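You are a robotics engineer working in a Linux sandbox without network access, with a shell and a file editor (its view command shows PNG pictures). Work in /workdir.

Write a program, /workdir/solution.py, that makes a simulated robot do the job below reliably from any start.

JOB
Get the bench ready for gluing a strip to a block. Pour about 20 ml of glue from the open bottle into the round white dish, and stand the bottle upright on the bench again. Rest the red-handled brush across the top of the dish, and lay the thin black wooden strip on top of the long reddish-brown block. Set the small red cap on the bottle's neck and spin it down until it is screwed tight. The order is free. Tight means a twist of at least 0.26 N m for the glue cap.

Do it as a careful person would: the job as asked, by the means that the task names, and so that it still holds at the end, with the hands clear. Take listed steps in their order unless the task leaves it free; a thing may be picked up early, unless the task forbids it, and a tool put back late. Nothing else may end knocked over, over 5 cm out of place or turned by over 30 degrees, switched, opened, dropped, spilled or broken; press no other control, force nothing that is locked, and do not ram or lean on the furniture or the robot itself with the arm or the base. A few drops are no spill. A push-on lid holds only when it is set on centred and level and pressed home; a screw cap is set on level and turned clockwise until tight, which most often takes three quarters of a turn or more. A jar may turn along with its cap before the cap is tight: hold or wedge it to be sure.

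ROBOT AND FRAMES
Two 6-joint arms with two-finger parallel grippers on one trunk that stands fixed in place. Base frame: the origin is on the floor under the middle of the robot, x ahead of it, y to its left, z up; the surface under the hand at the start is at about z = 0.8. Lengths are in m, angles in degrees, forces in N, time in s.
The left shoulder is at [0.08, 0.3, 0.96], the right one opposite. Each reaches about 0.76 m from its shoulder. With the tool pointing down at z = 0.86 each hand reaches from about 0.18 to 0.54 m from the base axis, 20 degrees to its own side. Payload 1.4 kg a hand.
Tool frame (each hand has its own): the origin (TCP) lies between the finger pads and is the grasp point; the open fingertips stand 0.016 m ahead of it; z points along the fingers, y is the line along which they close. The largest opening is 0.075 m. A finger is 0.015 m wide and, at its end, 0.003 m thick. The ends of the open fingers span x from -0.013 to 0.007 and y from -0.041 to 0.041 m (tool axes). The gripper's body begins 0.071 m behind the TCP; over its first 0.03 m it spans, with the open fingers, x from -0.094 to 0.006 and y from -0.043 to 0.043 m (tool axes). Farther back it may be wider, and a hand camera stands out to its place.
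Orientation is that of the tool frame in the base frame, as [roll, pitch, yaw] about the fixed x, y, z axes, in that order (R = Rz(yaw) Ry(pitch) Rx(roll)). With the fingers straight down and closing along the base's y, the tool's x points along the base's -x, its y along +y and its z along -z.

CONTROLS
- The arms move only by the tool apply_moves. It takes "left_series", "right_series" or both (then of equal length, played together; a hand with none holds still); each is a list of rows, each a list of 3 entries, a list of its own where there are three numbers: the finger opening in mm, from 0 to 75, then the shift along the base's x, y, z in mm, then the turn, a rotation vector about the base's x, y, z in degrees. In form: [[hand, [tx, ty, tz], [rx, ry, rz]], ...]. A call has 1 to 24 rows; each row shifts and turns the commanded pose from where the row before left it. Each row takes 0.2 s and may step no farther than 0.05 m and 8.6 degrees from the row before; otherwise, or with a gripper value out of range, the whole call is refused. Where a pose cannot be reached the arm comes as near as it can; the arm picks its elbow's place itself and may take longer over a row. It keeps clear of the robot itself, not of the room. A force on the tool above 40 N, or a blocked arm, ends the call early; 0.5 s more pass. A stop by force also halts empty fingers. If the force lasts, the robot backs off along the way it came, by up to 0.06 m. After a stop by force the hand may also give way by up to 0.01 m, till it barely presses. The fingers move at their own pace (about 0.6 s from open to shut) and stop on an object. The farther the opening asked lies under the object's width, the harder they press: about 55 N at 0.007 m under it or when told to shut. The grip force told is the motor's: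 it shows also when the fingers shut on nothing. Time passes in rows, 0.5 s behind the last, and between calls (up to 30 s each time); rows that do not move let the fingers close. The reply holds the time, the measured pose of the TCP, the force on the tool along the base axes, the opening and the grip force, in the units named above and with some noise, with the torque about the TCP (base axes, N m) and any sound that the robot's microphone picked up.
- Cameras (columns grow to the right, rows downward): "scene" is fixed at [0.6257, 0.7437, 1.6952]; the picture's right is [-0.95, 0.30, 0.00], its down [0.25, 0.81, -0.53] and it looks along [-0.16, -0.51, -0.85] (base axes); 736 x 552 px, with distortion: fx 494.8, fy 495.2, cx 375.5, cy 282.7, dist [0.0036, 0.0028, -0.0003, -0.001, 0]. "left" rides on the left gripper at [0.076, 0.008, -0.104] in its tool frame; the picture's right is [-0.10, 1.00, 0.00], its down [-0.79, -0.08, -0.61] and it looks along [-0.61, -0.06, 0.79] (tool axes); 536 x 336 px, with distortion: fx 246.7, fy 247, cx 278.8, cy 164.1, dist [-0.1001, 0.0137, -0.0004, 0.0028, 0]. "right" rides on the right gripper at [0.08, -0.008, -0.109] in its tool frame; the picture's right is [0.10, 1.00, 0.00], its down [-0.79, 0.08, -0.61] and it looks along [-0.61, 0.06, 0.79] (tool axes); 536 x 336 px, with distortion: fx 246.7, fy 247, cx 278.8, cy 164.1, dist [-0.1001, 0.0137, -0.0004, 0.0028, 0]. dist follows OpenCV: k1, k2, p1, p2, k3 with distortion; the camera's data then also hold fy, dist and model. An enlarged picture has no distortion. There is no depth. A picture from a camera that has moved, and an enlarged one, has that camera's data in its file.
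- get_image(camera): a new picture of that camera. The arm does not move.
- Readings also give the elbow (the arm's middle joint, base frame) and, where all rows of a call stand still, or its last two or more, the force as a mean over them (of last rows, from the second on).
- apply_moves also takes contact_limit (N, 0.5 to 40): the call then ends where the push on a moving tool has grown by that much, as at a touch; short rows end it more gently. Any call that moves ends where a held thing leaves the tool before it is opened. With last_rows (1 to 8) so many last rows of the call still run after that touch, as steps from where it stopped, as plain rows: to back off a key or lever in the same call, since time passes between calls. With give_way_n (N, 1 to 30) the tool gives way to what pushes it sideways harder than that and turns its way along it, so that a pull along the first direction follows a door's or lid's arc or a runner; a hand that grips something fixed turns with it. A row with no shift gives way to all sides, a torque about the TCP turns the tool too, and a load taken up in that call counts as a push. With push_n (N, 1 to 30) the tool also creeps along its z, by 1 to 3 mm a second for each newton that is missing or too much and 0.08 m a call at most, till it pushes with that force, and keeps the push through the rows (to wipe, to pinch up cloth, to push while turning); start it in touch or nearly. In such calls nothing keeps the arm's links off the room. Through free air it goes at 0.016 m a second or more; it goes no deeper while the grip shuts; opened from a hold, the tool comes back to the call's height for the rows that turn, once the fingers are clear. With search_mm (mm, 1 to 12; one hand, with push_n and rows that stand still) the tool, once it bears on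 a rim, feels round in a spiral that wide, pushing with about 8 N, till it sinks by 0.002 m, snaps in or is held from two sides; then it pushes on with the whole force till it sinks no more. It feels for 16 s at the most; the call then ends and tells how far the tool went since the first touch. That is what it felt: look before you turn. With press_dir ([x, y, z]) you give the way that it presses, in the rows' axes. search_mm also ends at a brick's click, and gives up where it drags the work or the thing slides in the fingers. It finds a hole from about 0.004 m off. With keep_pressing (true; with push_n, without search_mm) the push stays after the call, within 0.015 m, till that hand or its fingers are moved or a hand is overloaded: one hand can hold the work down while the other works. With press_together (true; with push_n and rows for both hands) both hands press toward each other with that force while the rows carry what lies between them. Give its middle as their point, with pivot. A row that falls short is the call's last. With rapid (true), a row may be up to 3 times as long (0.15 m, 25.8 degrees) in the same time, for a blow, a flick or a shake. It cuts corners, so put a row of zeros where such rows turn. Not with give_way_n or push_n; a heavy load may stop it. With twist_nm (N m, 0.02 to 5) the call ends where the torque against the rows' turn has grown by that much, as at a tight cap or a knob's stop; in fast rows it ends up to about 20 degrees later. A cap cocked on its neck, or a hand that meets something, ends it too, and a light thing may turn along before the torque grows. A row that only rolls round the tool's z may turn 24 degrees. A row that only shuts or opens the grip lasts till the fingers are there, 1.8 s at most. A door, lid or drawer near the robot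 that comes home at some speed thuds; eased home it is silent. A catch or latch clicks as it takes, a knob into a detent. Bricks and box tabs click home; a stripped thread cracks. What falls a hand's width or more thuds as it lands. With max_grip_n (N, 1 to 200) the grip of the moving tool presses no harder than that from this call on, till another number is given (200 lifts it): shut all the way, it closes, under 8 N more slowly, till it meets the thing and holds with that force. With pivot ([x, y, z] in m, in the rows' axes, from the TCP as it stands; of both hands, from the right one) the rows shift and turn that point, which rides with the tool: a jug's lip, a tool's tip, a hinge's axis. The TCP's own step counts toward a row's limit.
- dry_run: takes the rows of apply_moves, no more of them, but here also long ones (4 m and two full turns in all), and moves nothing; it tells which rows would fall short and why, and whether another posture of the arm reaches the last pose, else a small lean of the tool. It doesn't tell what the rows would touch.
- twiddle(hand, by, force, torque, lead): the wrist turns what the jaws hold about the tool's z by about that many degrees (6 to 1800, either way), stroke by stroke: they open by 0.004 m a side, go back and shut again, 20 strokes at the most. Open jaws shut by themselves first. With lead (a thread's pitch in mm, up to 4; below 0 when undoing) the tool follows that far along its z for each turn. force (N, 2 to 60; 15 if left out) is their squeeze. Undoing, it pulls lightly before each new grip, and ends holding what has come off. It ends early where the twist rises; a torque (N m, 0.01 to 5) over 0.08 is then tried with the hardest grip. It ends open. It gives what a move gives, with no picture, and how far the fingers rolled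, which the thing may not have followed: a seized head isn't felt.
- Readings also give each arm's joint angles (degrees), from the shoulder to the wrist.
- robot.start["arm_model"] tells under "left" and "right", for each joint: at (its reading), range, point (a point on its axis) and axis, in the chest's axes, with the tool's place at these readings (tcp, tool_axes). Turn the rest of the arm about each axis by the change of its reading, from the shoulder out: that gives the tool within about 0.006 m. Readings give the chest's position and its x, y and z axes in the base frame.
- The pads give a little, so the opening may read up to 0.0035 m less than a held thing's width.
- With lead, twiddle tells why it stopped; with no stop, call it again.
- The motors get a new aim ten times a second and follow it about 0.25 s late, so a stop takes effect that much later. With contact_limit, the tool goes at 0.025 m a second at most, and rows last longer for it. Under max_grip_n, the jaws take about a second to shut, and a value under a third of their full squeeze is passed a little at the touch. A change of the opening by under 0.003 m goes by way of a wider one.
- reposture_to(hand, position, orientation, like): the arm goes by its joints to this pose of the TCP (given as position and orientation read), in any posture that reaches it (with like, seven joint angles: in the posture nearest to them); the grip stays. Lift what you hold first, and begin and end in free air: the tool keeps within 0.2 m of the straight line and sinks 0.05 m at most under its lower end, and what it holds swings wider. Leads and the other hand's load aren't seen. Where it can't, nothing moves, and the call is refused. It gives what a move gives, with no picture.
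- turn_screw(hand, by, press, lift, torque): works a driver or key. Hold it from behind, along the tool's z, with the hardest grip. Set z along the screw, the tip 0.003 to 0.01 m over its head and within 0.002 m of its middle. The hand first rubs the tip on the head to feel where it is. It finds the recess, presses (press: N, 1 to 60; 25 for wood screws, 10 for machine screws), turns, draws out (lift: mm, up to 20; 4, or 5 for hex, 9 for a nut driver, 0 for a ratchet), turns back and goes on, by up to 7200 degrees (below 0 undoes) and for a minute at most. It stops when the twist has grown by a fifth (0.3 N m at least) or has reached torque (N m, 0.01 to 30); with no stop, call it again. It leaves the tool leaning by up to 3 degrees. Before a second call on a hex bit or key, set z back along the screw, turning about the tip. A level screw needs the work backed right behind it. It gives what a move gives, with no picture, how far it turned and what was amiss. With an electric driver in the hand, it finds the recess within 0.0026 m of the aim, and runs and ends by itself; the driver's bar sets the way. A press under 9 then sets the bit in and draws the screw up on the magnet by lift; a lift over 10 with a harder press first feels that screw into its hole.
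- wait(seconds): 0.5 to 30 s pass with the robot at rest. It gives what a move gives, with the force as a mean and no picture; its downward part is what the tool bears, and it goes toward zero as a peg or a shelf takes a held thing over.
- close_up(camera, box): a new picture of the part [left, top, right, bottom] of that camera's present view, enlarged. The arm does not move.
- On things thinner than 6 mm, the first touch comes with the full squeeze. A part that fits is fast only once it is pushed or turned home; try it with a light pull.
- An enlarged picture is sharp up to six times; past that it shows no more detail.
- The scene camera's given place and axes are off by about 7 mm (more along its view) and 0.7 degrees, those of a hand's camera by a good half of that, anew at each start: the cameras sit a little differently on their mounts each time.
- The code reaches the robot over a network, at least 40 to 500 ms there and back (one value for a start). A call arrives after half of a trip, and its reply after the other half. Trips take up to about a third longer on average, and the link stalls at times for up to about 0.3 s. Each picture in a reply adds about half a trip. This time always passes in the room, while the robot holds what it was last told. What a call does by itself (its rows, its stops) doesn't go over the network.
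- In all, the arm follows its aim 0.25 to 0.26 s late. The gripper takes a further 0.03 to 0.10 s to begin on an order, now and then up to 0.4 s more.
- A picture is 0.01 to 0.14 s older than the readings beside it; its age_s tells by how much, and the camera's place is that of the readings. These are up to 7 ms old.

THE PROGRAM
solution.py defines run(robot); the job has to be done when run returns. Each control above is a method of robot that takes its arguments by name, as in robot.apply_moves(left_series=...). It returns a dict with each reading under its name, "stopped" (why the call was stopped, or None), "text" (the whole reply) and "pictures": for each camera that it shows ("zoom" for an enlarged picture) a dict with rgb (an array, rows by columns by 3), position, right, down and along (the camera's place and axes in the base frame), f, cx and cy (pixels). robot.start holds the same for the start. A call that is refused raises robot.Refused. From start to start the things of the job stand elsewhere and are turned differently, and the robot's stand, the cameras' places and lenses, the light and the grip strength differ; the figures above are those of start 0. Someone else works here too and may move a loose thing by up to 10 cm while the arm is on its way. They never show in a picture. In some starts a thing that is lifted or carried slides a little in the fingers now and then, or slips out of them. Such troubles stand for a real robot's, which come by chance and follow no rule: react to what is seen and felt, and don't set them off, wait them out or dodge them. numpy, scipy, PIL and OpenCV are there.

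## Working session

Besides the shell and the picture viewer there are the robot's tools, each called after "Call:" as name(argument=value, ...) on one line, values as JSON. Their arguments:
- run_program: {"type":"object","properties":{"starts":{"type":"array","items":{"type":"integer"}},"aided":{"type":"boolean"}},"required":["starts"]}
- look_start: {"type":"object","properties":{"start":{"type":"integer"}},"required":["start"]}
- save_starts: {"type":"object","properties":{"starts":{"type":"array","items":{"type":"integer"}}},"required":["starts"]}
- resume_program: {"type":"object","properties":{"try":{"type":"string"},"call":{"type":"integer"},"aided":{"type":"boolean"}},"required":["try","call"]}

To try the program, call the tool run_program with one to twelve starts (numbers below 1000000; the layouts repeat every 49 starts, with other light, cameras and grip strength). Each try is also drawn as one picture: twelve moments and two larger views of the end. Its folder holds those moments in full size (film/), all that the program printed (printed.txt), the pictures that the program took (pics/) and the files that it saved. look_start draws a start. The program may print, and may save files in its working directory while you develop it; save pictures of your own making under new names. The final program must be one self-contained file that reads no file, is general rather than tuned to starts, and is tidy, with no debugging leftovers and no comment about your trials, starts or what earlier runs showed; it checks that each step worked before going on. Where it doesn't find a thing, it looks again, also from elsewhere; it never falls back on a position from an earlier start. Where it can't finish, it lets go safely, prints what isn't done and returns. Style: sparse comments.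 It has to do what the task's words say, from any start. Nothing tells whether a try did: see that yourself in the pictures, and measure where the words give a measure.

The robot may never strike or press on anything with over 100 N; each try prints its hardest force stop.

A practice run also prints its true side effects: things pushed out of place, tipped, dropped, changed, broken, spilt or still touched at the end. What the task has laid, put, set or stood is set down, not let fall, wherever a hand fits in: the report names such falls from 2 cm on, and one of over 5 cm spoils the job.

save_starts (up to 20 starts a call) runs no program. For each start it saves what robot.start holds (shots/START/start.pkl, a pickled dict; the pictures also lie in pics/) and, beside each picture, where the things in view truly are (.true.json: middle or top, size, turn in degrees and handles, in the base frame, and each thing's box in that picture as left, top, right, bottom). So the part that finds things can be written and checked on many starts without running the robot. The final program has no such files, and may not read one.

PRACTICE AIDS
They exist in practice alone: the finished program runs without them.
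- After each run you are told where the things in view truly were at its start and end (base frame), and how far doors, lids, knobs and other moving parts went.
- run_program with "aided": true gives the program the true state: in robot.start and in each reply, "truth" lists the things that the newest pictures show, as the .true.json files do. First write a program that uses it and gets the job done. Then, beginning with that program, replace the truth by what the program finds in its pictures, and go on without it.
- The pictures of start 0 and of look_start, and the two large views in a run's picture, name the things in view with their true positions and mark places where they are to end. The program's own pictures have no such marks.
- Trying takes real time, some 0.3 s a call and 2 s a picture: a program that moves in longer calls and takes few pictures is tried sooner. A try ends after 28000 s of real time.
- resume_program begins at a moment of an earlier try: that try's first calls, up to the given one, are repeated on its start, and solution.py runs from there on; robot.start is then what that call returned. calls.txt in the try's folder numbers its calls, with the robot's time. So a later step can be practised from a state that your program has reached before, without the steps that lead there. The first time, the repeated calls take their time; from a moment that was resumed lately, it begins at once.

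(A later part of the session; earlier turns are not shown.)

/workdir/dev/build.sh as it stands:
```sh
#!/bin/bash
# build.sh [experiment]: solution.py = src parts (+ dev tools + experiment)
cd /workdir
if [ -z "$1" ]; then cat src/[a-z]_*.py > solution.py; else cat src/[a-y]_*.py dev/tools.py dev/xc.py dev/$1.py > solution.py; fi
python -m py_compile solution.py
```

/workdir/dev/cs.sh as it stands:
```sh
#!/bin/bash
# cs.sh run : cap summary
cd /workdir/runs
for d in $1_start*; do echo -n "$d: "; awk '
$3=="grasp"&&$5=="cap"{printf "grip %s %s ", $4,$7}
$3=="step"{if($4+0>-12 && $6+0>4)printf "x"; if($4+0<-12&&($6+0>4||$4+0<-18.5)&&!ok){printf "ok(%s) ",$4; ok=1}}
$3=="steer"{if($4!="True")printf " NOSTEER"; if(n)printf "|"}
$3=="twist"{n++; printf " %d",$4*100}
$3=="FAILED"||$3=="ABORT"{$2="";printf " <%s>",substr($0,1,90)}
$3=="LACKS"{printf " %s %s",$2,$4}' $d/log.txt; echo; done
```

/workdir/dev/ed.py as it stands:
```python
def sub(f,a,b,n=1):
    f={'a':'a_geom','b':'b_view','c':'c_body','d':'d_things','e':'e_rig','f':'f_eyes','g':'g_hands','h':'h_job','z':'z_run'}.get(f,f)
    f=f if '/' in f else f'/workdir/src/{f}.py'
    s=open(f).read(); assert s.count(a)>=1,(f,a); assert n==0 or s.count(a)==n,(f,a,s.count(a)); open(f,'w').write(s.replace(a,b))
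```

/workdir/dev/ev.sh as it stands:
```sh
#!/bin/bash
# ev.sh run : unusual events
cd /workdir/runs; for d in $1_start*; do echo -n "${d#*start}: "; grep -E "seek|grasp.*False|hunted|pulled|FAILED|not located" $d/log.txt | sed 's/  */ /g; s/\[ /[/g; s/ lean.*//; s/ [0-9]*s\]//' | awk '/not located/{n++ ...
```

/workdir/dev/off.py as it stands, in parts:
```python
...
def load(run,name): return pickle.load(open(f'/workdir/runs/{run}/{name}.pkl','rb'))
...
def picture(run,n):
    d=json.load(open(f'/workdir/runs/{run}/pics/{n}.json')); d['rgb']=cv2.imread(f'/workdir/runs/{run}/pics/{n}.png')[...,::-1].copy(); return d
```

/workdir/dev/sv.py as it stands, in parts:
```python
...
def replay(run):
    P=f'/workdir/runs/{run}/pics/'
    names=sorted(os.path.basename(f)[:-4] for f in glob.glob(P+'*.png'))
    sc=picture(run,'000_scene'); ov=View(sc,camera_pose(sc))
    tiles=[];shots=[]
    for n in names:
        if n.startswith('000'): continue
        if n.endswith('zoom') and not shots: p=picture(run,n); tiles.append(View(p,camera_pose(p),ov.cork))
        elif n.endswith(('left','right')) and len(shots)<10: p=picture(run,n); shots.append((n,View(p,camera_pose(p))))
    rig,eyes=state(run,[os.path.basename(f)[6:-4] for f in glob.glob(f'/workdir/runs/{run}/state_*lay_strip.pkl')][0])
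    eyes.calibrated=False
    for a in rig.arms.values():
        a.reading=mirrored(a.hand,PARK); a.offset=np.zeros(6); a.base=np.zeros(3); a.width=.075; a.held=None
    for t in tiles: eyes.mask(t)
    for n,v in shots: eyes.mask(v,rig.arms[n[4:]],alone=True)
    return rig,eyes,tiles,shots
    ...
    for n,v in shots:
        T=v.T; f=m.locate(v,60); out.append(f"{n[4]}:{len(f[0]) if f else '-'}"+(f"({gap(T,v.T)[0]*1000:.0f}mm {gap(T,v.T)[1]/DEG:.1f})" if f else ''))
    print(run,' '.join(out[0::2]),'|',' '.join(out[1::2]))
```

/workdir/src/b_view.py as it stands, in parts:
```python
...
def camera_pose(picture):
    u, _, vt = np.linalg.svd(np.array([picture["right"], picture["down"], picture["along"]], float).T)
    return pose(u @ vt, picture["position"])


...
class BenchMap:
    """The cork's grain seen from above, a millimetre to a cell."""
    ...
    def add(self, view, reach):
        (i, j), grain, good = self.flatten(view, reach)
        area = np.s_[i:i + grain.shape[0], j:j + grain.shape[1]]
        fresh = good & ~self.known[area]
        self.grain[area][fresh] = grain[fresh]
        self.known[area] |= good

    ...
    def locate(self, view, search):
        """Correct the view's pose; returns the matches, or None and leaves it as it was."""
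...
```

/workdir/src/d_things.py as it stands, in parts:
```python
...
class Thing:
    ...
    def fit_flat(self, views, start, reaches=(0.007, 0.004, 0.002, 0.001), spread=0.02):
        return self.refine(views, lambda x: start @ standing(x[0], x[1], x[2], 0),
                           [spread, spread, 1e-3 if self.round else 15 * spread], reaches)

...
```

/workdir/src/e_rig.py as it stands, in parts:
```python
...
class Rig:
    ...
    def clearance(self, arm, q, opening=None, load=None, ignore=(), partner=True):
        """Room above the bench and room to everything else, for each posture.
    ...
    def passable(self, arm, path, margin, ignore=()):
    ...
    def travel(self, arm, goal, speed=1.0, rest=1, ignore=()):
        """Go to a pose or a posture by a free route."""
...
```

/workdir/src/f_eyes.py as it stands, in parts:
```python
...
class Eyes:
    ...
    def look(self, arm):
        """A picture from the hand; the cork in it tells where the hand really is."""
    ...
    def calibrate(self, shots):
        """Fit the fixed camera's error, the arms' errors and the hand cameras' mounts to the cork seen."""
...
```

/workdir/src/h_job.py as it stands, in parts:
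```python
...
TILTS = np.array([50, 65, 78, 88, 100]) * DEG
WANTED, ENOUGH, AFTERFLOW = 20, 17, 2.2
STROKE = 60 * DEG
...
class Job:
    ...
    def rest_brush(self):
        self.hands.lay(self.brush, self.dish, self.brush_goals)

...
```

```bash
cd /workdir/dev; python - <<'E'
import pickle,glob
f=sorted(glob.glob('/workdir/runs/058_start151/state_*rest_brush.pkl'))[0]
d=pickle.load(open(f,'rb'))
for k in('dish','bottle','cap'): print(d['truth'][k])
E
ls; ls ../runs | awk -F_ '{print $1}' | uniq -c | awk '{printf "%s:%s ",$2,$1}'; df -h /workdir | tail -1
```

```text
{'name': 'glue dish', 'centre': [0.658, -0.221, 0.817], 'size': [0.07, 0.068, 0.035], 'yaw': -179.0, 'tilt': 0, 'foot_top_z': [0.8, 0.835]}
{'name': 'glue bottle', 'centre': [0.35, 0.173, 0.857], 'size': [0.053, 0.053, 0.114], 'yaw': 179.0, 'tilt': 0, 'foot_top_z': [0.8, 0.914]}
{'name': 'glue cap', 'centre': [0.35, 0.173, 0.905], 'size': [0.029, 0.029, 0.024], 'yaw': -37.0, 'tilt': 0, 'foot_top_z': [0.893, 0.917]}
a_tmp.py
a_tmp2.py
ba1.py
ba2.py
ba3.py
ba_005_start0.pkl
ba_005_start1.pkl
build.sh
cal.py
chk_body.py
colors.py
cs.sh
cv.py
design.py
det1.py
det2.py
ed.py
ev.sh
fit1.py
found.pkl
gl.sh
kin0.py
lg.sh
lib.py
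m0.png
m12.png
m24.png
m36.png
mont.py
off.py
pk.py
rect.py
reg.txt
reg1.py
reg_005_start0.pkl
reg_005_start1.pkl
shape.py
sheet.py
sv.py
t1.py
t10.py
t11.py
t12.py
t13.py
t14.py
t15.py
t16.py
t17.py
t18.py
t19.py
t2.py
t20.py
t21.py
t22.py
t3.py
t4.py
t5.py
t6.py
t7.py
t8.py
t9.py
tools.py
v.png
v2.png
vis0.py
x1.py
x10.py
x11.py
x12.py
x13.py
x14.py
x15.py
x16.py
x17.py
x18.py
x19.py
x2.py
x20.py
x21.py
x3.py
x4.py
x5.py
x6.py
x7.py
x8.py
x9.py
xc.py
002:1 004:1 005:2 006:1 007:4 008:1 009:1 010:1 011:2 012:1 013:1 014:12 015:12 016:12 017:3 018:1 019:6 020:1 021:6 022:1 023:1 024:1 025:1 026:1 027:1 028:1 029:1 030:1 031:1 032:1 033:1 034:1 035:1 036:1 037:1 038:1 039:1 040:1 041:4 042:12 043:12 044:12 045:1 046:12 047:1 048:1 049:1 050:1 051:1 052:6 053:1 054:1 055:1 056:1 057:1 058:12 /dev/vda        252G  8.5G   73G  11% /
```

```bash
cd /workdir/dev; python - <<'E'
from ed import sub
sub('f',"""        for view in tiles:
            self.map.add(view, 2.0)
        shots = []
""","""        for view in tiles:
            self.map.add(view)
        shots = []
""")
sub('f',"""                view = self.look(arm)
                shots.append((arm, arm.reading, view, self.map.locate(view, 60)))
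        self.calibrate(shots)
""","""                shots.append([arm, arm.reading, self.look(arm), None])
        for _ in range(4):
            for shot in shots:
                shot[3] = shot[3] or self.map.locate(shot[2], 60)
            for _, _, view, found in shots:
                if found and not all(shot[3] for shot in shots):
                    self.map.add(view, 0.45)
        self.calibrate(shots)
""")
sub('f',"self.map.add(view, 2.0)","self.map.add(view)")
sub('b',"def add(self, view, reach):","def add(self, view, reach=5.0):")
E
cat > a_tmp.py <<'E'
from sv import *
for run in sys.argv[1:]:
    try: rig,eyes,tiles,views=replay(run)
    except Exception as e: print(run,'skip'); continue
    m=BenchMap()
    for t in tiles: m.add(t)
    shots=[[n,0,v,None] for n,v in views]; rounds={}
    for k in range(4):
        for shot in shots:
            shot[3]=shot[3] or m.locate(shot[2],60)
            if shot[3]: rounds.setdefault(shot[0],k)
        for _,_,view,found in shots:
            if found and not all(s[3] for s in shots): m.add(view,.45)
    out=[f"{len(f[0]) if f else '-'}"+"*"*rounds.get(n,0) for n,_,v,f in shots]
    sc=picture(run,'000_scene')
    if min(len(f[0]) if f else 0 for *_,f in shots)<40 or max(rounds.values()): print(run,' '.join(out[0::2]),'|',' '.join(out[1::2]),np.round(sc['position'],1),round(sc['f']),len(tiles))
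E
python a_tmp.py $(ls ../runs | grep -E "^(042|043|044|046|058)")
```

```text
042_start0 skip
042_start51 skip
042_start52 skip
042_start53 skip
042_start55 skip
042_start56 skip
042_start57 skip
042_start58 skip
042_start59 skip
042_start60 skip
042_start61 skip
042_start62 skip
043_start53 skip
043_start58 skip
043_start60 skip
043_start63 skip
043_start64 skip
043_start65 skip
043_start66 skip
043_start67 skip
043_start68 skip
043_start69 skip
043_start70 skip
043_start71 skip
044_start76 82 88 84 81 87 | 33 27 47 61 52 [ 0.7 -0.6  1.5] 707 3
044_start78 88 90 85 82 81 | 39 26 28 62 48 [ 0.6 -0.5  1.6] 744 3
046_start13 49 37 41 80 75 | 91 92 89 89 85 [0.7 0.6 1.4] 613 3
046_start54 87 89 86 85 86 | 23 17 33 47 39 [ 0.6 -0.4  1.6] 652 3
046_start86 12 60* 24 49 33 | 90 89 89 81 87 [0.7 0.5 1.5] 707 4
046_start88 92 94 88 79 79 | 51 38 39 68 52 [ 0.7 -0.6  1.5] 663 3
058_start153 53 61 66 59 57 | 70* 68* 22 47 25 [ 0.4 -0.6  1.5] 710 5
058_start157 86 89 83 94 97 | 72* 68* 19 44 16 [ 0.8 -0.5  1.6] 750 3
058_start161 79 83 80 84 80 | 13 74* 26 44 30 [ 0.7 -0.5  1.5] 750 3
```

```bash
cd /workdir/dev; python - <<'E'
from ed import sub
sub('f',"""        for _ in range(4):
            for shot in shots:
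                shot[3] = shot[3] or self.map.locate(shot[2], 60)
            for _, _, view, found in shots:
                if found and not all(shot[3] for shot in shots):
                    self.map.add(view, 0.45)
""","""        for _ in range(3):
            for shot in shots:
                shot[3] = shot[3] or self.map.locate(shot[2], 60)
            located = [(view, found) for _, _, view, found in shots if found]
            if len(located) >= len(shots) - 2:
                break
            for view, _ in sorted(located, key=lambda pair: -len(pair[1][0])):
                self.map.add(view, 0.45)
""")
sub('f',"""        T, edged = dish.fit_flat([view], dish.T, (0.005, 0.002, 0.001))
""","""        T, edged = dish.fit_flat([view], dish.T, (0.005, 0.002, 0.001))
        if edged < 0.5:
            T, edged = dish.fit_flat([view], dish.T, (0.012, 0.007, 0.004, 0.002, 0.001))
""")
sub('e',"def passable(self, arm, path, margin, ignore=()):","def passable(self, arm, path, margin):")
sub('e',"zip(self.clearance(arm, path, ignore=ignore), (0.02, margin))","zip(self.clearance(arm, path), (0.02, margin))")
sub('e',"def travel(self, arm, goal, speed=1.0, rest=1, ignore=()):","def travel(self, arm, goal, speed=1.0, rest=1):")
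sub('e',"if self.passable(arm, path, margin, ignore):","if self.passable(arm, path, margin):")
E
grep -n "ignore" tools.py xc.py; W=400 ./ev.sh 058; ./cs.sh 058 | cut -c1-170
```

```text
147: [216 seek brush True [-1.6 1.8 0. ] 0d; [216 pulled brush [0.59 0.52 0.8 ] [-1.6 1.8 0. ] 0d; [225 seek brush True [-4.3 1.7 0. ] -0d; [225 pulled brush [0.57 0.51 0.8 ] [-4.3 1.7 0. ] -0d; [240 FAILED rest_brush a move was stopped: stopped in row 6 (left hand): the held thing left the tool; the commanded pose is now the measured one; [242 seek brush True [-2.7 3.2 0. ] -0d; unlocated 2
149: unlocated 
150: unlocated 
151: [78 FAILED pour the bottle has slid in the fingers; [103 FAILED pour a move was stopped: stopped in row 8 (right hand): the held thing left the tool; the commanded pose is now the measured one; [105 seek bottle True [1.3 -1.5 0. ]; unlocated 5
153: [21 seek bottle True [3.1 -0.5 0. ]; [21 seek dish True [2. -0.7 0.5]; [21 seek block True [-2.6 0.1 0. ] 0d; [21 seek brush True [6.7 -1.6 0. ] 0d; [21 seek cap True [2.7 -0.2 0. ]; [21 seek strip True [2.3 -0.3 0.5] -0d; [21 seek felt True [2.5 -0.1 0. ] -0d; [28 seek strip False [18.4 -96.4 0.5] 4d; [29 grasp left strip tilt 15 x 3 False [18.4 -96.4 0.5] 4d; [34 seek strip True [2.4 -0.3 0.5] -
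154: unlocated 
155: unlocated 
156: [73 FAILED pour the dish is not in sight; [116 FAILED pour the dish is not in sight; [159 FAILED pour the dish is not in sight; [203 FAILED pour the dish is not in sight; [213 seek cap True [2. -1.2 0. ]; [243 FAILED pour the dish is not in sight; [282 FAILED pour the dish is not in sight; unlocated 6
157: [310 FAILED rest_brush a move was stopped: stopped in row 8 (left hand): the held thing left the tool; the commanded pose is now the measured one; [312 seek brush True [2.7 2.7 0. ] -1d; unlocated 
159: unlocated 
161: [33 FAILED lay_strip the strip has slid in the fingers; [82 FAILED pour the bottle has slid in the fingers; [161 seek brush False [-0.3 -0.2 0. ] -0d; [215 hunted brush [-0.3 -0.2 0. ] -0d; unlocated 5
162: [29 seek strip True [2. 0.2 0.5] 1d; [30 grasp left strip tilt 15 x -3 False [2. 0.2 0.5] 1d; unlocated 1
058_start147: grip left 15 ok(-18.3)  5 5 4 6| 6 6 4 2| 5 4 3 6| 4 6 4 4| 14 36 44 46 47 <[240  FAILED rest_brush a move was stopped: stopped in row 6 (left hand): the he
058_start149: grip left 15 xok(-18.0)  4 3 6 6| 0 8 8 4| 4 2 4 5| 2 6 6 4| 24 28 36 40 46 432s] []
058_start150: grip left 30 ok(-18.6)  4 6 5 5| 3 2 5 5| 8 6 8 2| 6 2 5 6| 24 26 35 41 45 47 503s] []
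058_start151:  <[78  FAILED pour the bottle has slid in the fingers> <[103  FAILED pour a move was stopped: stopped in row 8 (right hand): the held thing left t>grip left
058_start153: grip left 15 xok(-18.3)  1 6 2 6| 8 6 3 8| 7 5 6 4| 7 2 3 4| 25 32 40 49 517s] []
058_start154: grip left 30 xok(-18.1)  5 6 6 7| 8 5 6 7| 4 6 6 8| 4 6 5 6| 24 33 45 47 516s] []
058_start155: grip right 30 ok(-17.9)  6 4 6 8| 6 8 9 4| 6 8 6 5| 4 6 7 4| 22 30 34 42 51 504s] []
058_start156:  <[73  FAILED pour the dish is not in sight> <[116  FAILED pour the dish is not in sight> <[159  FAILED pour the dish is not in sight> <[203  FAILED pour th
058_start157: grip left 15 xxxok(-19.3)  5 5 2 6| 0 4 4 6| 8 6 6 6| 5 7 4 9| 18 27 31 38 46 50 <[310  FAILED rest_brush a move was stopped: stopped in row 8 (left hand): 
058_start159: grip right 15 xok(-18.6)  4 6 2 6| 6 6 5 7| 7 6 4 6| 5 10 10 6| 28 34 40 43 44 53 417s] []
058_start161:  <[33  FAILED lay_strip the strip has slid in the fingers> <[82  FAILED pour the bottle has slid in the fingers>grip left 15 xxxok(-17.6)  3 3 3 6| 8 6 4 6|
058_start162: grip left 15 xok(-18.4)  5 6 6 2| 6 6 2 6| 5 6 4 10| 6 8 4 6| 25 32 39 46 48 435s] []
```

```bash
cd /workdir; dev/build.sh x18
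```

```text
(no output)
```

Call:
run_program(starts=[156,163,164,165,166,167,168,169,170,171,172,174], aided=true)

```text
start 156: the program ran to its end; ended at 399 s after 236 calls; force stops 0; side effects: none; picture: runs/059_start156/film.png
truly, at the start (base frame, m): glue bottle middle [0.484, 0.147, 0.857], turned -99.0 degrees; glue dish middle [0.576, -0.02, 0.817], turned 13.0 degrees; cork-faced assembly bench top [0.54, 0.02, 0.8], turned -180.0 degrees; glue brush middle [0.5, 0.55, 0.808], turned 31.0 degrees; ebony strip middle [0.327, -0.019, 0.803], turned 26.0 degrees; mahogany block middle [0.332, -0.149, 0.809], turned -27.0 degrees; glue cap middle [0.42, 0.307, 0.812], turned -180.0 degrees; felt buffing block middle [0.59, 0.327, 0.815], turned -180.0 degrees
truly, at the end (base frame, m): glue bottle middle [0.432, 0.029, 0.857], turned -123.0 degrees; glue dish middle [0.576, -0.02, 0.817], turned 13.0 degrees; cork-faced assembly bench top [0.54, 0.02, 0.8], turned -180.0 degrees; glue brush middle [0.582, -0.025, 0.842], turned -65.0 degrees; ebony strip middle [0.334, -0.149, 0.821], turned -27.0 degrees; mahogany block middle [0.332, -0.149, 0.809], turned -27.0 degrees; felt buffing block middle [0.59, 0.327, 0.815], turned -180.0 degrees
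lacks [] poured 18.8 cpu 41 wall 799

start 163: the program ran to its end; ended at 441 s after 267 calls; force stops 0; side effects: none; picture: runs/059_start163/film.png
truly, at the start (base frame, m): glue bottle middle [0.487, 0.241, 0.857], turned 129.0 degrees; glue dish middle [0.508, 0.126, 0.817], turned 146.0 degrees; cork-faced assembly bench top [0.59, 0.12, 0.8], turned -180.0 degrees; glue brush middle [0.576, 0.475, 0.808], turned 10.0 degrees; ebony strip middle [0.376, 0.266, 0.803], turned 22.0 degrees; mahogany block middle [0.443, -0.134, 0.809], turned 94.0 degrees; glue cap middle [0.47, 0.373, 0.812], turned -180.0 degrees; felt buffing block middle [0.64, 0.393, 0.815], turned -180.0 degrees
truly, at the end (base frame, m): glue bottle middle [0.389, 0.207, 0.857], turned 104.0 degrees; glue dish middle [0.508, 0.126, 0.817], turned 146.0 degrees; cork-faced assembly bench top [0.59, 0.12, 0.8], turned -180.0 degrees; glue brush middle [0.508, 0.122, 0.842], turned -64.0 degrees; ebony strip middle [0.442, -0.13, 0.821], turned -86.0 degrees; mahogany block middle [0.442, -0.134, 0.809], turned 94.0 degrees; glue cap middle [0.389, 0.207, 0.905], turned -145.0 degrees
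lacks [] poured 18.3 cpu 47 wall 802

start 164: the program ran to its end; ended at 494 s after 268 calls; force stops 0; side effects: none; picture: runs/059_start164/film.png
truly, at the start (base frame, m): glue bottle middle [0.582, 0.107, 0.857], turned 148.0 degrees; glue dish middle [0.601, -0.206, 0.817], turned 160.0 degrees; cork-faced assembly bench top [0.59, 0.02, 0.8], turned -180.0 degrees; glue brush middle [0.33, 0.331, 0.808], turned 65.0 degrees; ebony strip middle [0.447, 0.005, 0.803], turned -78.0 degrees; mahogany block middle [0.407, -0.298, 0.809], turned -116.0 degrees; glue cap middle [0.47, 0.17, 0.812], turned -180.0 degrees; felt buffing block middle [0.64, 0.19, 0.815], turned -180.0 degrees
truly, at the end (base frame, m): glue bottle middle [0.457, -0.038, 0.857], turned 148.0 degrees; glue dish middle [0.601, -0.206, 0.817], turned 160.0 degrees; cork-faced assembly bench top [0.59, 0.02, 0.8], turned -180.0 degrees; glue brush middle [0.608, -0.201, 0.842], turned -30.0 degrees; ebony strip middle [0.406, -0.298, 0.821], turned -116.0 degrees; mahogany block middle [0.407, -0.298, 0.809], turned -116.0 degrees; glue cap middle [0.457, -0.038, 0.906], turned -126.0 degrees
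lacks [] poured 20.4 cpu 38 wall 837

start 165: the program ran to its end; ended at 441 s after 233 calls; force stops 0; side effects: none; picture: runs/059_start165/film.png
truly, at the start (base frame, m): glue bottle middle [0.422, -0.118, 0.857], turned 2.0 degrees; glue dish middle [0.637, -0.188, 0.817], turned 68.0 degrees; cork-faced assembly bench top [0.59, 0.07, 0.8], turned -180.0 degrees; glue brush middle [0.529, 0.21, 0.808], turned -146.0 degrees; ebony strip middle [0.476, -0.203, 0.803], turned 43.0 degrees; mahogany block middle [0.433, -0.406, 0.809], turned -15.0 degrees; glue cap middle [0.47, -0.024, 0.812], turned -180.0 degrees; felt buffing block middle [0.64, -0.004, 0.815], turned -180.0 degrees
truly, at the end (base frame, m): glue bottle middle [0.421, -0.179, 0.857], turned 10.0 degrees; glue dish middle [0.637, -0.188, 0.817], turned 68.0 degrees; cork-faced assembly bench top [0.59, 0.07, 0.8], turned -180.0 degrees; glue brush middle [0.645, -0.192, 0.841], turned 144.0 degrees; ebony strip middle [0.434, -0.406, 0.821], turned -15.0 degrees; mahogany block middle [0.433, -0.406, 0.809], turned -15.0 degrees; glue cap middle [0.421, -0.179, 0.906], turned -127.0 degrees
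lacks [] poured 18.8 cpu 35 wall 856

start 166: the program ran to its end; ended at 438 s after 251 calls; force stops 0; side effects: none; picture: runs/059_start166/film.png
truly, at the start (base frame, m): glue bottle middle [0.513, 0.048, 0.857], turned 164.0 degrees; glue dish middle [0.497, -0.16, 0.817], turned -149.0 degrees; cork-faced assembly bench top [0.59, 0.07, 0.8], turned -180.0 degrees; glue brush middle [0.514, 0.306, 0.808], turned 64.0 degrees; ebony strip middle [0.436, -0.03, 0.803], turned -62.0 degrees; mahogany block middle [0.471, -0.376, 0.809], turned 83.0 degrees; glue cap middle [0.47, 0.115, 0.812], turned -180.0 degrees; felt buffing block middle [0.64, 0.135, 0.815], turned -180.0 degrees
truly, at the end (base frame, m): glue bottle middle [0.345, -0.139, 0.857], turned 167.0 degrees; glue dish middle [0.497, -0.161, 0.817], turned -150.0 degrees; cork-faced assembly bench top [0.59, 0.07, 0.8], turned -180.0 degrees; glue brush middle [0.507, -0.167, 0.842], turned -32.0 degrees; ebony strip middle [0.469, -0.375, 0.821], turned -98.0 degrees; mahogany block middle [0.471, -0.376, 0.809], turned 83.0 degrees; glue cap middle [0.345, -0.139, 0.906], turned -156.0 degrees
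lacks [] poured 18.8 cpu 45 wall 861

start 167: the program ran to its end; ended at 456 s after 294 calls; force stops 0; side effects: none; picture: runs/059_start167/film.png
truly, at the start (base frame, m): glue bottle middle [0.495, -0.035, 0.857], turned -43.0 degrees; glue dish middle [0.524, -0.356, 0.817], turned -117.0 degrees; cork-faced assembly bench top [0.54, 0.07, 0.8], turned -180.0 degrees; glue brush middle [0.382, 0.166, 0.808], turned 123.0 degrees; ebony strip middle [0.307, -0.182, 0.803], turned -56.0 degrees; mahogany block middle [0.346, -0.391, 0.809], turned -1.0 degrees; glue cap middle [0.42, 0.046, 0.812], turned -180.0 degrees; felt buffing block middle [0.59, 0.066, 0.815], turned -180.0 degrees
truly, at the end (base frame, m): glue bottle middle [0.407, -0.18, 0.857], turned -63.0 degrees; glue dish middle [0.524, -0.356, 0.817], turned -117.0 degrees; cork-faced assembly bench top [0.54, 0.07, 0.8], turned -180.0 degrees; glue brush middle [0.525, -0.351, 0.842], turned 72.0 degrees; ebony strip middle [0.346, -0.391, 0.821], turned 178.0 degrees; mahogany block middle [0.346, -0.391, 0.809], turned -1.0 degrees; glue cap middle [0.407, -0.18, 0.906], turned -85.0 degrees
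lacks [] poured 19.3 cpu 39 wall 828

start 168: the program ran to its end; ended at 422 s after 273 calls; force stops 0; side effects: none; picture: runs/059_start168/film.png
truly, at the start (base frame, m): glue bottle middle [0.408, -0.104, 0.857], turned -107.0 degrees; glue dish middle [0.577, -0.318, 0.817], turned 116.0 degrees; cork-faced assembly bench top [0.59, 0.07, 0.8], turned -180.0 degrees; glue brush middle [0.373, 0.192, 0.808], turned 35.0 degrees; ebony strip middle [0.359, -0.2, 0.803], turned 36.0 degrees; mahogany block middle [0.327, -0.376, 0.809], turned 102.0 degrees; glue cap middle [0.47, 0.03, 0.812], turned -180.0 degrees; felt buffing block middle [0.64, 0.05, 0.815], turned -180.0 degrees
truly, at the end (base frame, m): glue bottle middle [0.39, -0.14, 0.857], turned -111.0 degrees; glue dish middle [0.577, -0.318, 0.817], turned 116.0 degrees; cork-faced assembly bench top [0.59, 0.07, 0.8], turned -180.0 degrees; glue brush middle [0.578, -0.321, 0.842], turned -72.0 degrees; ebony strip middle [0.328, -0.375, 0.821], turned -78.0 degrees; mahogany block middle [0.327, -0.376, 0.809], turned 102.0 degrees; glue cap middle [0.39, -0.14, 0.906], turned -141.0 degrees
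pour: the bottle has slipped out
lacks [] poured 19.3 cpu 41 wall 915

start 169: the program ran to its end; ended at 411 s after 238 calls; force stops 0; side effects: none; picture: runs/059_start169/film.png
truly, at the start (base frame, m): glue bottle middle [0.416, -0.138, 0.857], turned -106.0 degrees; glue dish middle [0.671, -0.28, 0.817], turned 147.0 degrees; cork-faced assembly bench top [0.59, 0.02, 0.8], turned -180.0 degrees; glue brush middle [0.461, 0.181, 0.808], turned 25.0 degrees; ebony strip middle [0.523, -0.281, 0.803], turned -3.0 degrees; mahogany block middle [0.528, -0.438, 0.809], turned -136.0 degrees; glue cap middle [0.47, -0.078, 0.812], turned -180.0 degrees; felt buffing block middle [0.64, -0.058, 0.815], turned -180.0 degrees
truly, at the end (base frame, m): glue bottle middle [0.415, -0.18, 0.857], turned -97.0 degrees; glue dish middle [0.671, -0.28, 0.817], turned 147.0 degrees; cork-faced assembly bench top [0.59, 0.02, 0.8], turned -180.0 degrees; glue brush middle [0.676, -0.279, 0.842], turned -23.0 degrees; ebony strip middle [0.531, -0.439, 0.821], turned 44.0 degrees; mahogany block middle [0.528, -0.438, 0.809], turned -135.0 degrees; glue cap middle [0.415, -0.18, 0.906], turned -117.0 degrees
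lacks [] poured 18.3 cpu 35 wall 727

start 170: the program ran to its end; ended at 430 s after 245 calls; force stops 0; side effects: none; picture: runs/059_start170/film.png
truly, at the start (base frame, m): glue bottle middle [0.57, -0.059, 0.857], turned -171.0 degrees; glue dish middle [0.409, -0.203, 0.817], turned 97.0 degrees; cork-faced assembly bench top [0.59, 0.07, 0.8], turned -180.0 degrees; glue brush middle [0.432, 0.258, 0.808], turned -176.0 degrees; ebony strip middle [0.446, -0.01, 0.803], turned 102.0 degrees; mahogany block middle [0.471, -0.379, 0.809], turned -114.0 degrees; glue cap middle [0.47, 0.071, 0.812], turned -180.0 degrees; felt buffing block middle [0.64, 0.091, 0.815], turned -180.0 degrees
truly, at the end (base frame, m): glue bottle middle [0.38, 0.002, 0.857], turned -156.0 degrees; glue dish middle [0.409, -0.203, 0.817], turned 97.0 degrees; cork-faced assembly bench top [0.59, 0.07, 0.8], turned -180.0 degrees; glue brush middle [0.417, -0.213, 0.841], turned 136.0 degrees; ebony strip middle [0.472, -0.379, 0.821], turned -114.0 degrees; mahogany block middle [0.471, -0.379, 0.809], turned -114.0 degrees; glue cap middle [0.38, 0.002, 0.906], turned -114.0 degrees
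lacks [] poured 19.3 cpu 47 wall 749

start 171: the program ran to its end; ended at 524 s after 350 calls; force stops 0; side effects: none; picture: runs/059_start171/film.png
truly, at the start (base frame, m): glue bottle middle [0.594, 0.061, 0.857], turned -112.0 degrees; glue dish middle [0.689, -0.095, 0.817], turned 146.0 degrees; cork-faced assembly bench top [0.64, 0.07, 0.8], turned -180.0 degrees; glue brush middle [0.611, 0.266, 0.808], turned -62.0 degrees; ebony strip middle [0.453, -0.037, 0.803], turned -131.0 degrees; mahogany block middle [0.424, -0.287, 0.809], turned 33.0 degrees; glue cap middle [0.52, 0.064, 0.812], turned -180.0 degrees; felt buffing block middle [0.69, 0.084, 0.815], turned -180.0 degrees
truly, at the end (base frame, m): glue bottle middle [0.463, -0.04, 0.857], turned -102.0 degrees; glue dish middle [0.689, -0.095, 0.817], turned 146.0 degrees; cork-faced assembly bench top [0.64, 0.07, 0.8], turned -180.0 degrees; glue brush middle [0.69, -0.096, 0.842], turned -160.0 degrees; ebony strip middle [0.426, -0.286, 0.821], turned -147.0 degrees; mahogany block middle [0.424, -0.287, 0.809], turned 33.0 degrees; glue cap middle [0.463, -0.04, 0.906], turned -112.0 degrees
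lacks [] poured 19.3 cpu 42 wall 994

start 172: the program ran to its end; ended at 551 s after 344 calls; force stops 0; side effects: none; picture: runs/059_start172/film.png
truly, at the start (base frame, m): glue bottle middle [0.397, -0.082, 0.857], turned 159.0 degrees; glue dish middle [0.568, -0.214, 0.817], turned -39.0 degrees; cork-faced assembly bench top [0.59, 0.02, 0.8], turned -180.0 degrees; glue brush middle [0.412, 0.335, 0.808], turned -70.0 degrees; ebony strip middle [0.486, -0.078, 0.803], turned -73.0 degrees; mahogany block middle [0.382, -0.262, 0.809], turned -93.0 degrees; glue cap middle [0.412, 0.12, 0.812], turned -180.0 degrees; felt buffing block middle [0.582, 0.14, 0.815], turned -180.0 degrees
truly, at the end (base frame, m): glue bottle middle [0.425, -0.006, 0.857], turned -171.0 degrees; glue dish middle [0.568, -0.214, 0.817], turned -39.0 degrees; cork-faced assembly bench top [0.59, 0.02, 0.8], turned -180.0 degrees; glue brush middle [0.577, -0.213, 0.841], turned 161.0 degrees; ebony strip middle [0.38, -0.264, 0.821], turned -94.0 degrees; mahogany block middle [0.382, -0.262, 0.809], turned -94.0 degrees; glue cap middle [0.425, -0.006, 0.906], turned -119.0 degrees
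lacks [] poured 19.9 cpu 48 wall 841

start 174: the program ran to its end; ended at 411 s after 246 calls; force stops 0; side effects: none; picture: runs/059_start174/film.png
truly, at the start (base frame, m): glue bottle middle [0.449, -0.017, 0.857], turned 98.0 degrees; glue dish middle [0.37, -0.118, 0.817], turned 125.0 degrees; cork-faced assembly bench top [0.59, 0.07, 0.8], turned -180.0 degrees; glue brush middle [0.517, 0.339, 0.808], turned 78.0 degrees; ebony strip middle [0.345, 0.011, 0.803], turned 21.0 degrees; mahogany block middle [0.374, -0.29, 0.809], turned 174.0 degrees; glue cap middle [0.423, 0.17, 0.812], turned -180.0 degrees; felt buffing block middle [0.593, 0.19, 0.815], turned -180.0 degrees
truly, at the end (base frame, m): glue bottle middle [0.488, -0.035, 0.857], turned 116.0 degrees; glue dish middle [0.37, -0.118, 0.817], turned 125.0 degrees; cork-faced assembly bench top [0.59, 0.07, 0.8], turned -180.0 degrees; glue brush middle [0.374, -0.124, 0.842], turned -40.0 degrees; ebony strip middle [0.375, -0.289, 0.821], turned -6.0 degrees; mahogany block middle [0.374, -0.29, 0.809], turned 174.0 degrees; glue cap middle [0.488, -0.035, 0.906], turned -124.0 degrees
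lacks [] poured 17.8 cpu 40 wall 744
```

```bash
cd /workdir/dev; W=300 ./ev.sh 059 | cut -c1-300; sed -i 's/WANTED, ENOUGH, AFTERFLOW = 20, 17, 2.2/WANTED, ENOUGH, AFTERFLOW = 20, 17, 1.4/' ../src/h_job.py; ./build.sh x18
```

```text
156: unlocated 
163: unlocated 1
164: unlocated 
165: unlocated 
166: unlocated 2
167: unlocated 
168: [28 seek strip True [0.4 0.2 0.5] 0d; [29 grasp right strip tilt 30 x -6 False [0.4 0.2 0.5] 0d; [67 FAILED pour the bottle has slipped out; [69 seek bottle False [2.2 2.1 0. ]; unlocated 
169: unlocated 
170: unlocated 4
171: [24 seek brush True [0.6 2.7 0. ] 1d; [52 seek brush True [0.6 2.7 0. ] 1d; [332 seek brush True [2.1 4.3 0. ] -0d; unlocated 
172: [27 seek strip True [1.7 0.6 0.5] 1d; [28 grasp right strip tilt 30 x -6 False [1.7 0.6 0.5] 1d; [39 seek strip True [2. 1.3 0.5] 1d; [39 pulled strip [0.56 -0.06 0.8 ] [2. 1.3 0.5] 1d; unlocated 
174: unlocated 
```

Call:
run_program(starts=[176,178,179,180,196,197,198,199,200,201,202,203], aided=true)

```text
start 176: the program ran to its end; ended at 458 s after 282 calls; force stops 0; side effects: none; picture: runs/060_start176/film.png
truly, at the start (base frame, m): glue bottle middle [0.581, -0.061, 0.857], turned 85.0 degrees; glue dish middle [0.712, -0.14, 0.817], turned -62.0 degrees; cork-faced assembly bench top [0.59, 0.07, 0.8], turned -180.0 degrees; glue brush middle [0.594, 0.404, 0.808], turned 71.0 degrees; ebony strip middle [0.391, 0.018, 0.803], turned -141.0 degrees; mahogany block middle [0.452, -0.158, 0.809], turned -57.0 degrees; glue cap middle [0.555, 0.17, 0.812], turned -180.0 degrees; felt buffing block middle [0.725, 0.19, 0.815], turned -180.0 degrees
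truly, at the end (base frame, m): glue bottle middle [0.49, 0.068, 0.857], turned 97.0 degrees; glue dish middle [0.714, -0.14, 0.817], turned -62.0 degrees; cork-faced assembly bench top [0.59, 0.07, 0.8], turned -180.0 degrees; glue brush middle [0.719, -0.14, 0.842], turned 1.0 degrees; ebony strip middle [0.452, -0.157, 0.821], turned 122.0 degrees; mahogany block middle [0.452, -0.158, 0.809], turned -57.0 degrees; glue cap middle [0.49, 0.068, 0.906], turned -119.0 degrees
lacks [] poured 20.9 cpu 37 wall 729

start 178: the program ran to its end; ended at 485 s after 290 calls; force stops 0; side effects: none; picture: runs/060_start178/film.png
truly, at the start (base frame, m): glue bottle middle [0.499, 0.029, 0.857], turned -83.0 degrees; glue dish middle [0.692, -0.181, 0.817], turned -132.0 degrees; cork-faced assembly bench top [0.59, 0.02, 0.8], turned -180.0 degrees; glue brush middle [0.406, 0.236, 0.808], turned 65.0 degrees; ebony strip middle [0.463, -0.089, 0.803], turned 41.0 degrees; mahogany block middle [0.401, -0.254, 0.809], turned 103.0 degrees; glue cap middle [0.505, 0.12, 0.812], turned -180.0 degrees; felt buffing block middle [0.675, 0.14, 0.815], turned -180.0 degrees
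truly, at the end (base frame, m): glue bottle middle [0.491, -0.041, 0.857], turned -99.0 degrees; glue dish middle [0.692, -0.181, 0.817], turned -131.0 degrees; cork-faced assembly bench top [0.59, 0.02, 0.8], turned -180.0 degrees; glue brush middle [0.695, -0.178, 0.842], turned 3.0 degrees; ebony strip middle [0.401, -0.255, 0.821], turned -77.0 degrees; mahogany block middle [0.401, -0.254, 0.809], turned 103.0 degrees; glue cap middle [0.491, -0.041, 0.906], turned -120.0 degrees
pour: the bottle has slid in the fingers
STOP 249 row 6 (right hand): the held thing left the tool; the 
rest_brush: a move was stopped: stopped in row 6 (right hand): the held thing left the tool; the commanded pose is now the measured one
lacks [] poured 18.8 cpu 39 wall 782

start 179: the program ran to its end; ended at 506 s after 299 calls; force stops 0; side effects: none; picture: runs/060_start179/film.png
truly, at the start (base frame, m): glue bottle middle [0.598, -0.06, 0.857], turned 164.0 degrees; glue dish middle [0.537, -0.227, 0.817], turned -49.0 degrees; cork-faced assembly bench top [0.59, 0.07, 0.8], turned -180.0 degrees; glue brush middle [0.596, 0.214, 0.808], turned -160.0 degrees; ebony strip middle [0.392, -0.031, 0.803], turned 70.0 degrees; mahogany block middle [0.438, -0.365, 0.809], turned 22.0 degrees; glue cap middle [0.47, 0.059, 0.812], turned -180.0 degrees; felt buffing block middle [0.64, 0.079, 0.815], turned -180.0 degrees
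truly, at the end (base frame, m): glue bottle middle [0.386, 0.0, 0.857], turned -166.0 degrees; glue dish middle [0.538, -0.226, 0.817], turned -50.0 degrees; cork-faced assembly bench top [0.59, 0.07, 0.8], turned -180.0 degrees; glue brush middle [0.544, -0.229, 0.842], turned 135.0 degrees; ebony strip middle [0.434, -0.367, 0.821], turned 23.0 degrees; mahogany block middle [0.438, -0.365, 0.809], turned 22.0 degrees; glue cap middle [0.386, 0.0, 0.906], turned -105.0 degrees
STOP 60 row 10 (right hand): the held thing left the tool; the
pour: a move was stopped: stopped in row 10 (right hand): the held thing left the tool; the commanded pose is now the measured one
lacks [] poured 21.5 cpu 53 wall 828

start 180: the program ran to its end; ended at 694 s after 469 calls; force stops 0; side effects: none; picture: runs/060_start180/film.png
truly, at the start (base frame, m): glue bottle middle [0.695, 0.059, 0.857], turned -146.0 degrees; glue dish middle [0.668, -0.177, 0.817], turned -91.0 degrees; cork-faced assembly bench top [0.64, 0.02, 0.8], turned -180.0 degrees; glue brush middle [0.699, 0.319, 0.808], turned 124.0 degrees; ebony strip middle [0.523, -0.059, 0.803], turned 156.0 degrees; mahogany block middle [0.511, -0.294, 0.809], turned 3.0 degrees; glue cap middle [0.581, 0.12, 0.812], turned -180.0 degrees; felt buffing block middle [0.751, 0.14, 0.815], turned -180.0 degrees
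truly, at the end (base frame, m): glue bottle middle [0.465, -0.109, 0.857], turned -152.0 degrees; glue dish middle [0.668, -0.177, 0.817], turned -91.0 degrees; cork-faced assembly bench top [0.64, 0.02, 0.8], turned -180.0 degrees; glue brush middle [0.673, -0.173, 0.842], turned 32.0 degrees; ebony strip middle [0.512, -0.295, 0.821], turned -176.0 degrees; mahogany block middle [0.511, -0.294, 0.809], turned 3.0 degrees; glue cap middle [0.465, -0.109, 0.906], turned -142.0 degrees
lacks [] poured 18.8 cpu 59 wall 974

start 196: the program ran to its end; ended at 531 s after 307 calls; force stops 0; side effects: none; picture: runs/060_start196/film.png
truly, at the start (base frame, m): glue bottle middle [0.593, 0.138, 0.857], turned 177.0 degrees; glue dish middle [0.521, 0.037, 0.817], turned 127.0 degrees; cork-faced assembly bench top [0.64, 0.07, 0.8], turned -180.0 degrees; glue brush middle [0.536, 0.54, 0.808], turned -64.0 degrees; ebony strip middle [0.518, 0.207, 0.803], turned -85.0 degrees; mahogany block middle [0.544, -0.076, 0.809], turned 1.0 degrees; glue cap middle [0.52, 0.323, 0.812], turned -180.0 degrees; felt buffing block middle [0.69, 0.343, 0.815], turned -180.0 degrees
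truly, at the end (base frame, m): glue bottle middle [0.404, 0.134, 0.857], turned 151.0 degrees; glue dish middle [0.521, 0.037, 0.817], turned 127.0 degrees; cork-faced assembly bench top [0.64, 0.07, 0.8], turned -180.0 degrees; glue brush middle [0.526, 0.036, 0.842], turned -16.0 degrees; ebony strip middle [0.542, -0.078, 0.821], turned 0.0 degrees; mahogany block middle [0.544, -0.076, 0.809], turned 1.0 degrees; glue cap middle [0.404, 0.134, 0.906], turned -137.0 degrees
STOP 237 row 9 (left hand): the held thing left the tool; the c
rest_brush: a move was stopped: stopped in row 9 (left hand): the held thing left the tool; the commanded pose is now the measured one
STOP 257 row 6 (left hand): the held thing left the tool; the c
rest_brush: a move was stopped: stopped in row 6 (left hand): the held thing left the tool; the commanded pose is now the measured one
lacks [] poured 20.4 cpu 53 wall 859

start 197: the program ran to its end; ended at 426 s after 271 calls; force stops 0; side effects: none; picture: runs/060_start197/film.png
truly, at the start (base frame, m): glue bottle middle [0.423, 0.109, 0.857], turned 100.0 degrees; glue dish middle [0.639, -0.141, 0.817], turned -142.0 degrees; cork-faced assembly bench top [0.54, 0.07, 0.8], turned -180.0 degrees; glue brush middle [0.545, 0.365, 0.808], turned 62.0 degrees; ebony strip middle [0.388, -0.087, 0.803], turned 82.0 degrees; mahogany block middle [0.379, -0.267, 0.809], turned -96.0 degrees; glue cap middle [0.469, 0.17, 0.812], turned -180.0 degrees; felt buffing block middle [0.639, 0.19, 0.815], turned -180.0 degrees
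truly, at the end (base frame, m): glue bottle middle [0.476, -0.037, 0.857], turned 87.0 degrees; glue dish middle [0.639, -0.141, 0.817], turned -142.0 degrees; cork-faced assembly bench top [0.54, 0.07, 0.8], turned -180.0 degrees; glue brush middle [0.646, -0.142, 0.842], turned -2.0 degrees; ebony strip middle [0.378, -0.268, 0.821], turned 84.0 degrees; mahogany block middle [0.379, -0.267, 0.809], turned -96.0 degrees; glue cap middle [0.476, -0.037, 0.906], turned -127.0 degrees
lacks [] poured 20.4 cpu 41 wall 705

start 198: the program ran to its end; ended at 417 s after 261 calls; force stops 0; side effects: none; picture: runs/060_start198/film.png
truly, at the start (base frame, m): glue bottle middle [0.692, 0.007, 0.857], turned 146.0 degrees; glue dish middle [0.483, -0.135, 0.817], turned -2.0 degrees; cork-faced assembly bench top [0.64, 0.22, 0.8], turned -180.0 degrees; glue brush middle [0.515, 0.365, 0.808], turned -128.0 degrees; ebony strip middle [0.434, -0.021, 0.803], turned 94.0 degrees; mahogany block middle [0.564, -0.375, 0.809], turned -178.0 degrees; glue cap middle [0.52, 0.137, 0.812], turned -180.0 degrees; felt buffing block middle [0.69, 0.157, 0.815], turned -180.0 degrees
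truly, at the end (base frame, m): glue bottle middle [0.399, -0.003, 0.857], turned 75.0 degrees; glue dish middle [0.483, -0.135, 0.817], turned -2.0 degrees; cork-faced assembly bench top [0.64, 0.22, 0.8], turned -180.0 degrees; glue brush middle [0.487, -0.136, 0.842], turned 151.0 degrees; ebony strip middle [0.566, -0.374, 0.821], turned 2.0 degrees; mahogany block middle [0.564, -0.375, 0.809], turned -178.0 degrees; glue cap middle [0.399, -0.003, 0.906], turned -128.0 degrees
lacks [] poured 18.3 cpu 45 wall 734

start 199: the program ran to its end; ended at 496 s after 304 calls; force stops 0; side effects: none; picture: runs/060_start199/film.png
truly, at the start (base frame, m): glue bottle middle [0.604, 0.005, 0.857], turned 163.0 degrees; glue dish middle [0.672, -0.119, 0.817], turned 133.0 degrees; cork-faced assembly bench top [0.49, 0.07, 0.8], turned -180.0 degrees; glue brush middle [0.56, 0.368, 0.808], turned -12.0 degrees; ebony strip middle [0.462, -0.06, 0.803], turned -101.0 degrees; mahogany block middle [0.407, -0.298, 0.809], turned -16.0 degrees; glue cap middle [0.525, 0.17, 0.812], turned -180.0 degrees; felt buffing block middle [0.695, 0.19, 0.815], turned -180.0 degrees
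truly, at the end (base frame, m): glue bottle middle [0.481, -0.076, 0.857], turned 149.0 degrees; glue dish middle [0.672, -0.119, 0.817], turned 133.0 degrees; cork-faced assembly bench top [0.49, 0.07, 0.8], turned -180.0 degrees; glue brush middle [0.678, -0.119, 0.842], turned 9.0 degrees; ebony strip middle [0.41, -0.297, 0.821], turned 164.0 degrees; mahogany block middle [0.407, -0.298, 0.809], turned -16.0 degrees; glue cap middle [0.481, -0.076, 0.906], turned -128.0 degrees
lacks [] poured 21.5 cpu 43 wall 907

start 200: the program ran to its end; ended at 523 s after 322 calls; force stops 0; side effects: none; picture: runs/060_start200/film.png
truly, at the start (base frame, m): glue bottle middle [0.638, -0.136, 0.857], turned 100.0 degrees; glue dish middle [0.658, -0.221, 0.817], turned -179.0 degrees; cork-faced assembly bench top [0.59, 0.02, 0.8], turned -180.0 degrees; glue brush middle [0.521, 0.23, 0.808], turned -71.0 degrees; ebony strip middle [0.34, -0.231, 0.803], turned -107.0 degrees; mahogany block middle [0.499, -0.266, 0.809], turned -11.0 degrees; glue cap middle [0.47, -0.001, 0.812], turned -180.0 degrees; felt buffing block middle [0.64, 0.019, 0.815], turned -180.0 degrees
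truly, at the end (base frame, m): glue bottle middle [0.382, -0.074, 0.857], turned 161.0 degrees; glue dish middle [0.658, -0.221, 0.817], turned -179.0 degrees; cork-faced assembly bench top [0.59, 0.02, 0.8], turned -180.0 degrees; glue brush middle [0.664, -0.22, 0.842], turned 169.0 degrees; ebony strip middle [0.499, -0.266, 0.821], turned 169.0 degrees; mahogany block middle [0.499, -0.266, 0.809], turned -11.0 degrees; glue cap middle [0.382, -0.074, 0.906], turned -114.0 degrees
lacks [] poured 18.3 cpu 44 wall 896

start 201: the program ran to its end; ended at 608 s after 298 calls; force stops 0; side effects: none; picture: runs/060_start201/film.png
truly, at the start (base frame, m): glue bottle middle [0.606, 0.102, 0.857], turned -17.0 degrees; glue dish middle [0.534, -0.16, 0.817], turned 3.0 degrees; cork-faced assembly bench top [0.54, 0.07, 0.8], turned -180.0 degrees; glue brush middle [0.382, 0.274, 0.808], turned 5.0 degrees; ebony strip middle [0.263, -0.071, 0.803], turned -97.0 degrees; mahogany block middle [0.362, -0.045, 0.809], turned -107.0 degrees; glue cap middle [0.42, 0.221, 0.812], turned -180.0 degrees; felt buffing block middle [0.59, 0.241, 0.815], turned -180.0 degrees
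truly, at the end (base frame, m): glue bottle middle [0.471, 0.032, 0.857], turned -17.0 degrees; glue dish middle [0.534, -0.16, 0.817], turned 3.0 degrees; cork-faced assembly bench top [0.54, 0.07, 0.8], turned -180.0 degrees; glue brush middle [0.539, -0.159, 0.842], turned 0.0 degrees; ebony strip middle [0.363, -0.044, 0.821], turned -106.0 degrees; mahogany block middle [0.362, -0.045, 0.809], turned -107.0 degrees; glue cap middle [0.471, 0.032, 0.906], turned -92.0 degrees
lacks [] poured 18.8 cpu 48 wall 981

start 202: the program ran to its end; ended at 385 s after 238 calls; force stops 0; side effects: none; picture: runs/060_start202/film.png
truly, at the start (base frame, m): glue bottle middle [0.487, 0.248, 0.857], turned 90.0 degrees; glue dish middle [0.486, 0.071, 0.817], turned -46.0 degrees; cork-faced assembly bench top [0.54, 0.12, 0.8], turned -180.0 degrees; glue brush middle [0.308, 0.412, 0.808], turned 178.0 degrees; ebony strip middle [0.37, 0.146, 0.803], turned 112.0 degrees; mahogany block middle [0.277, -0.13, 0.809], turned 88.0 degrees; glue cap middle [0.42, 0.265, 0.812], turned -180.0 degrees; felt buffing block middle [0.59, 0.285, 0.815], turned -180.0 degrees
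truly, at the end (base frame, m): glue bottle middle [0.336, 0.065, 0.857], turned 47.0 degrees; glue dish middle [0.486, 0.071, 0.817], turned -46.0 degrees; cork-faced assembly bench top [0.54, 0.12, 0.8], turned -180.0 degrees; glue brush middle [0.485, 0.07, 0.842], turned 48.0 degrees; ebony strip middle [0.279, -0.128, 0.821], turned 88.0 degrees; mahogany block middle [0.277, -0.13, 0.809], turned 88.0 degrees; glue cap middle [0.336, 0.065, 0.906], turned -153.0 degrees; felt buffing block middle [0.59, 0.285, 0.815], turned -180.0 degrees
lacks [] poured 18.8 cpu 47 wall 673

start 203: the program ran to its end; ended at 597 s after 334 calls; force stops 0; side effects: none; picture: runs/060_start203/film.png
truly, at the start (base frame, m): glue bottle middle [0.632, 0.107, 0.857], turned 101.0 degrees; glue dish middle [0.593, -0.211, 0.817], turned 95.0 degrees; cork-faced assembly bench top [0.54, 0.02, 0.8], turned -180.0 degrees; glue brush middle [0.52, 0.268, 0.808], turned 129.0 degrees; ebony strip middle [0.456, -0.081, 0.803], turned -126.0 degrees; mahogany block middle [0.437, -0.24, 0.809], turned -180.0 degrees; glue cap middle [0.551, 0.12, 0.812], turned -180.0 degrees; felt buffing block middle [0.721, 0.14, 0.815], turned -180.0 degrees
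truly, at the end (base frame, m): glue bottle middle [0.471, -0.038, 0.857], turned 121.0 degrees; glue dish middle [0.593, -0.211, 0.817], turned 95.0 degrees; cork-faced assembly bench top [0.54, 0.02, 0.8], turned -180.0 degrees; glue brush middle [0.596, -0.204, 0.842], turned 72.0 degrees; ebony strip middle [0.437, -0.239, 0.821], turned -180.0 degrees; mahogany block middle [0.437, -0.24, 0.809], turned -180.0 degrees; glue cap middle [0.471, -0.038, 0.906], turned -117.0 degrees
lacks [] poured 18.3 cpu 49 wall 955
```

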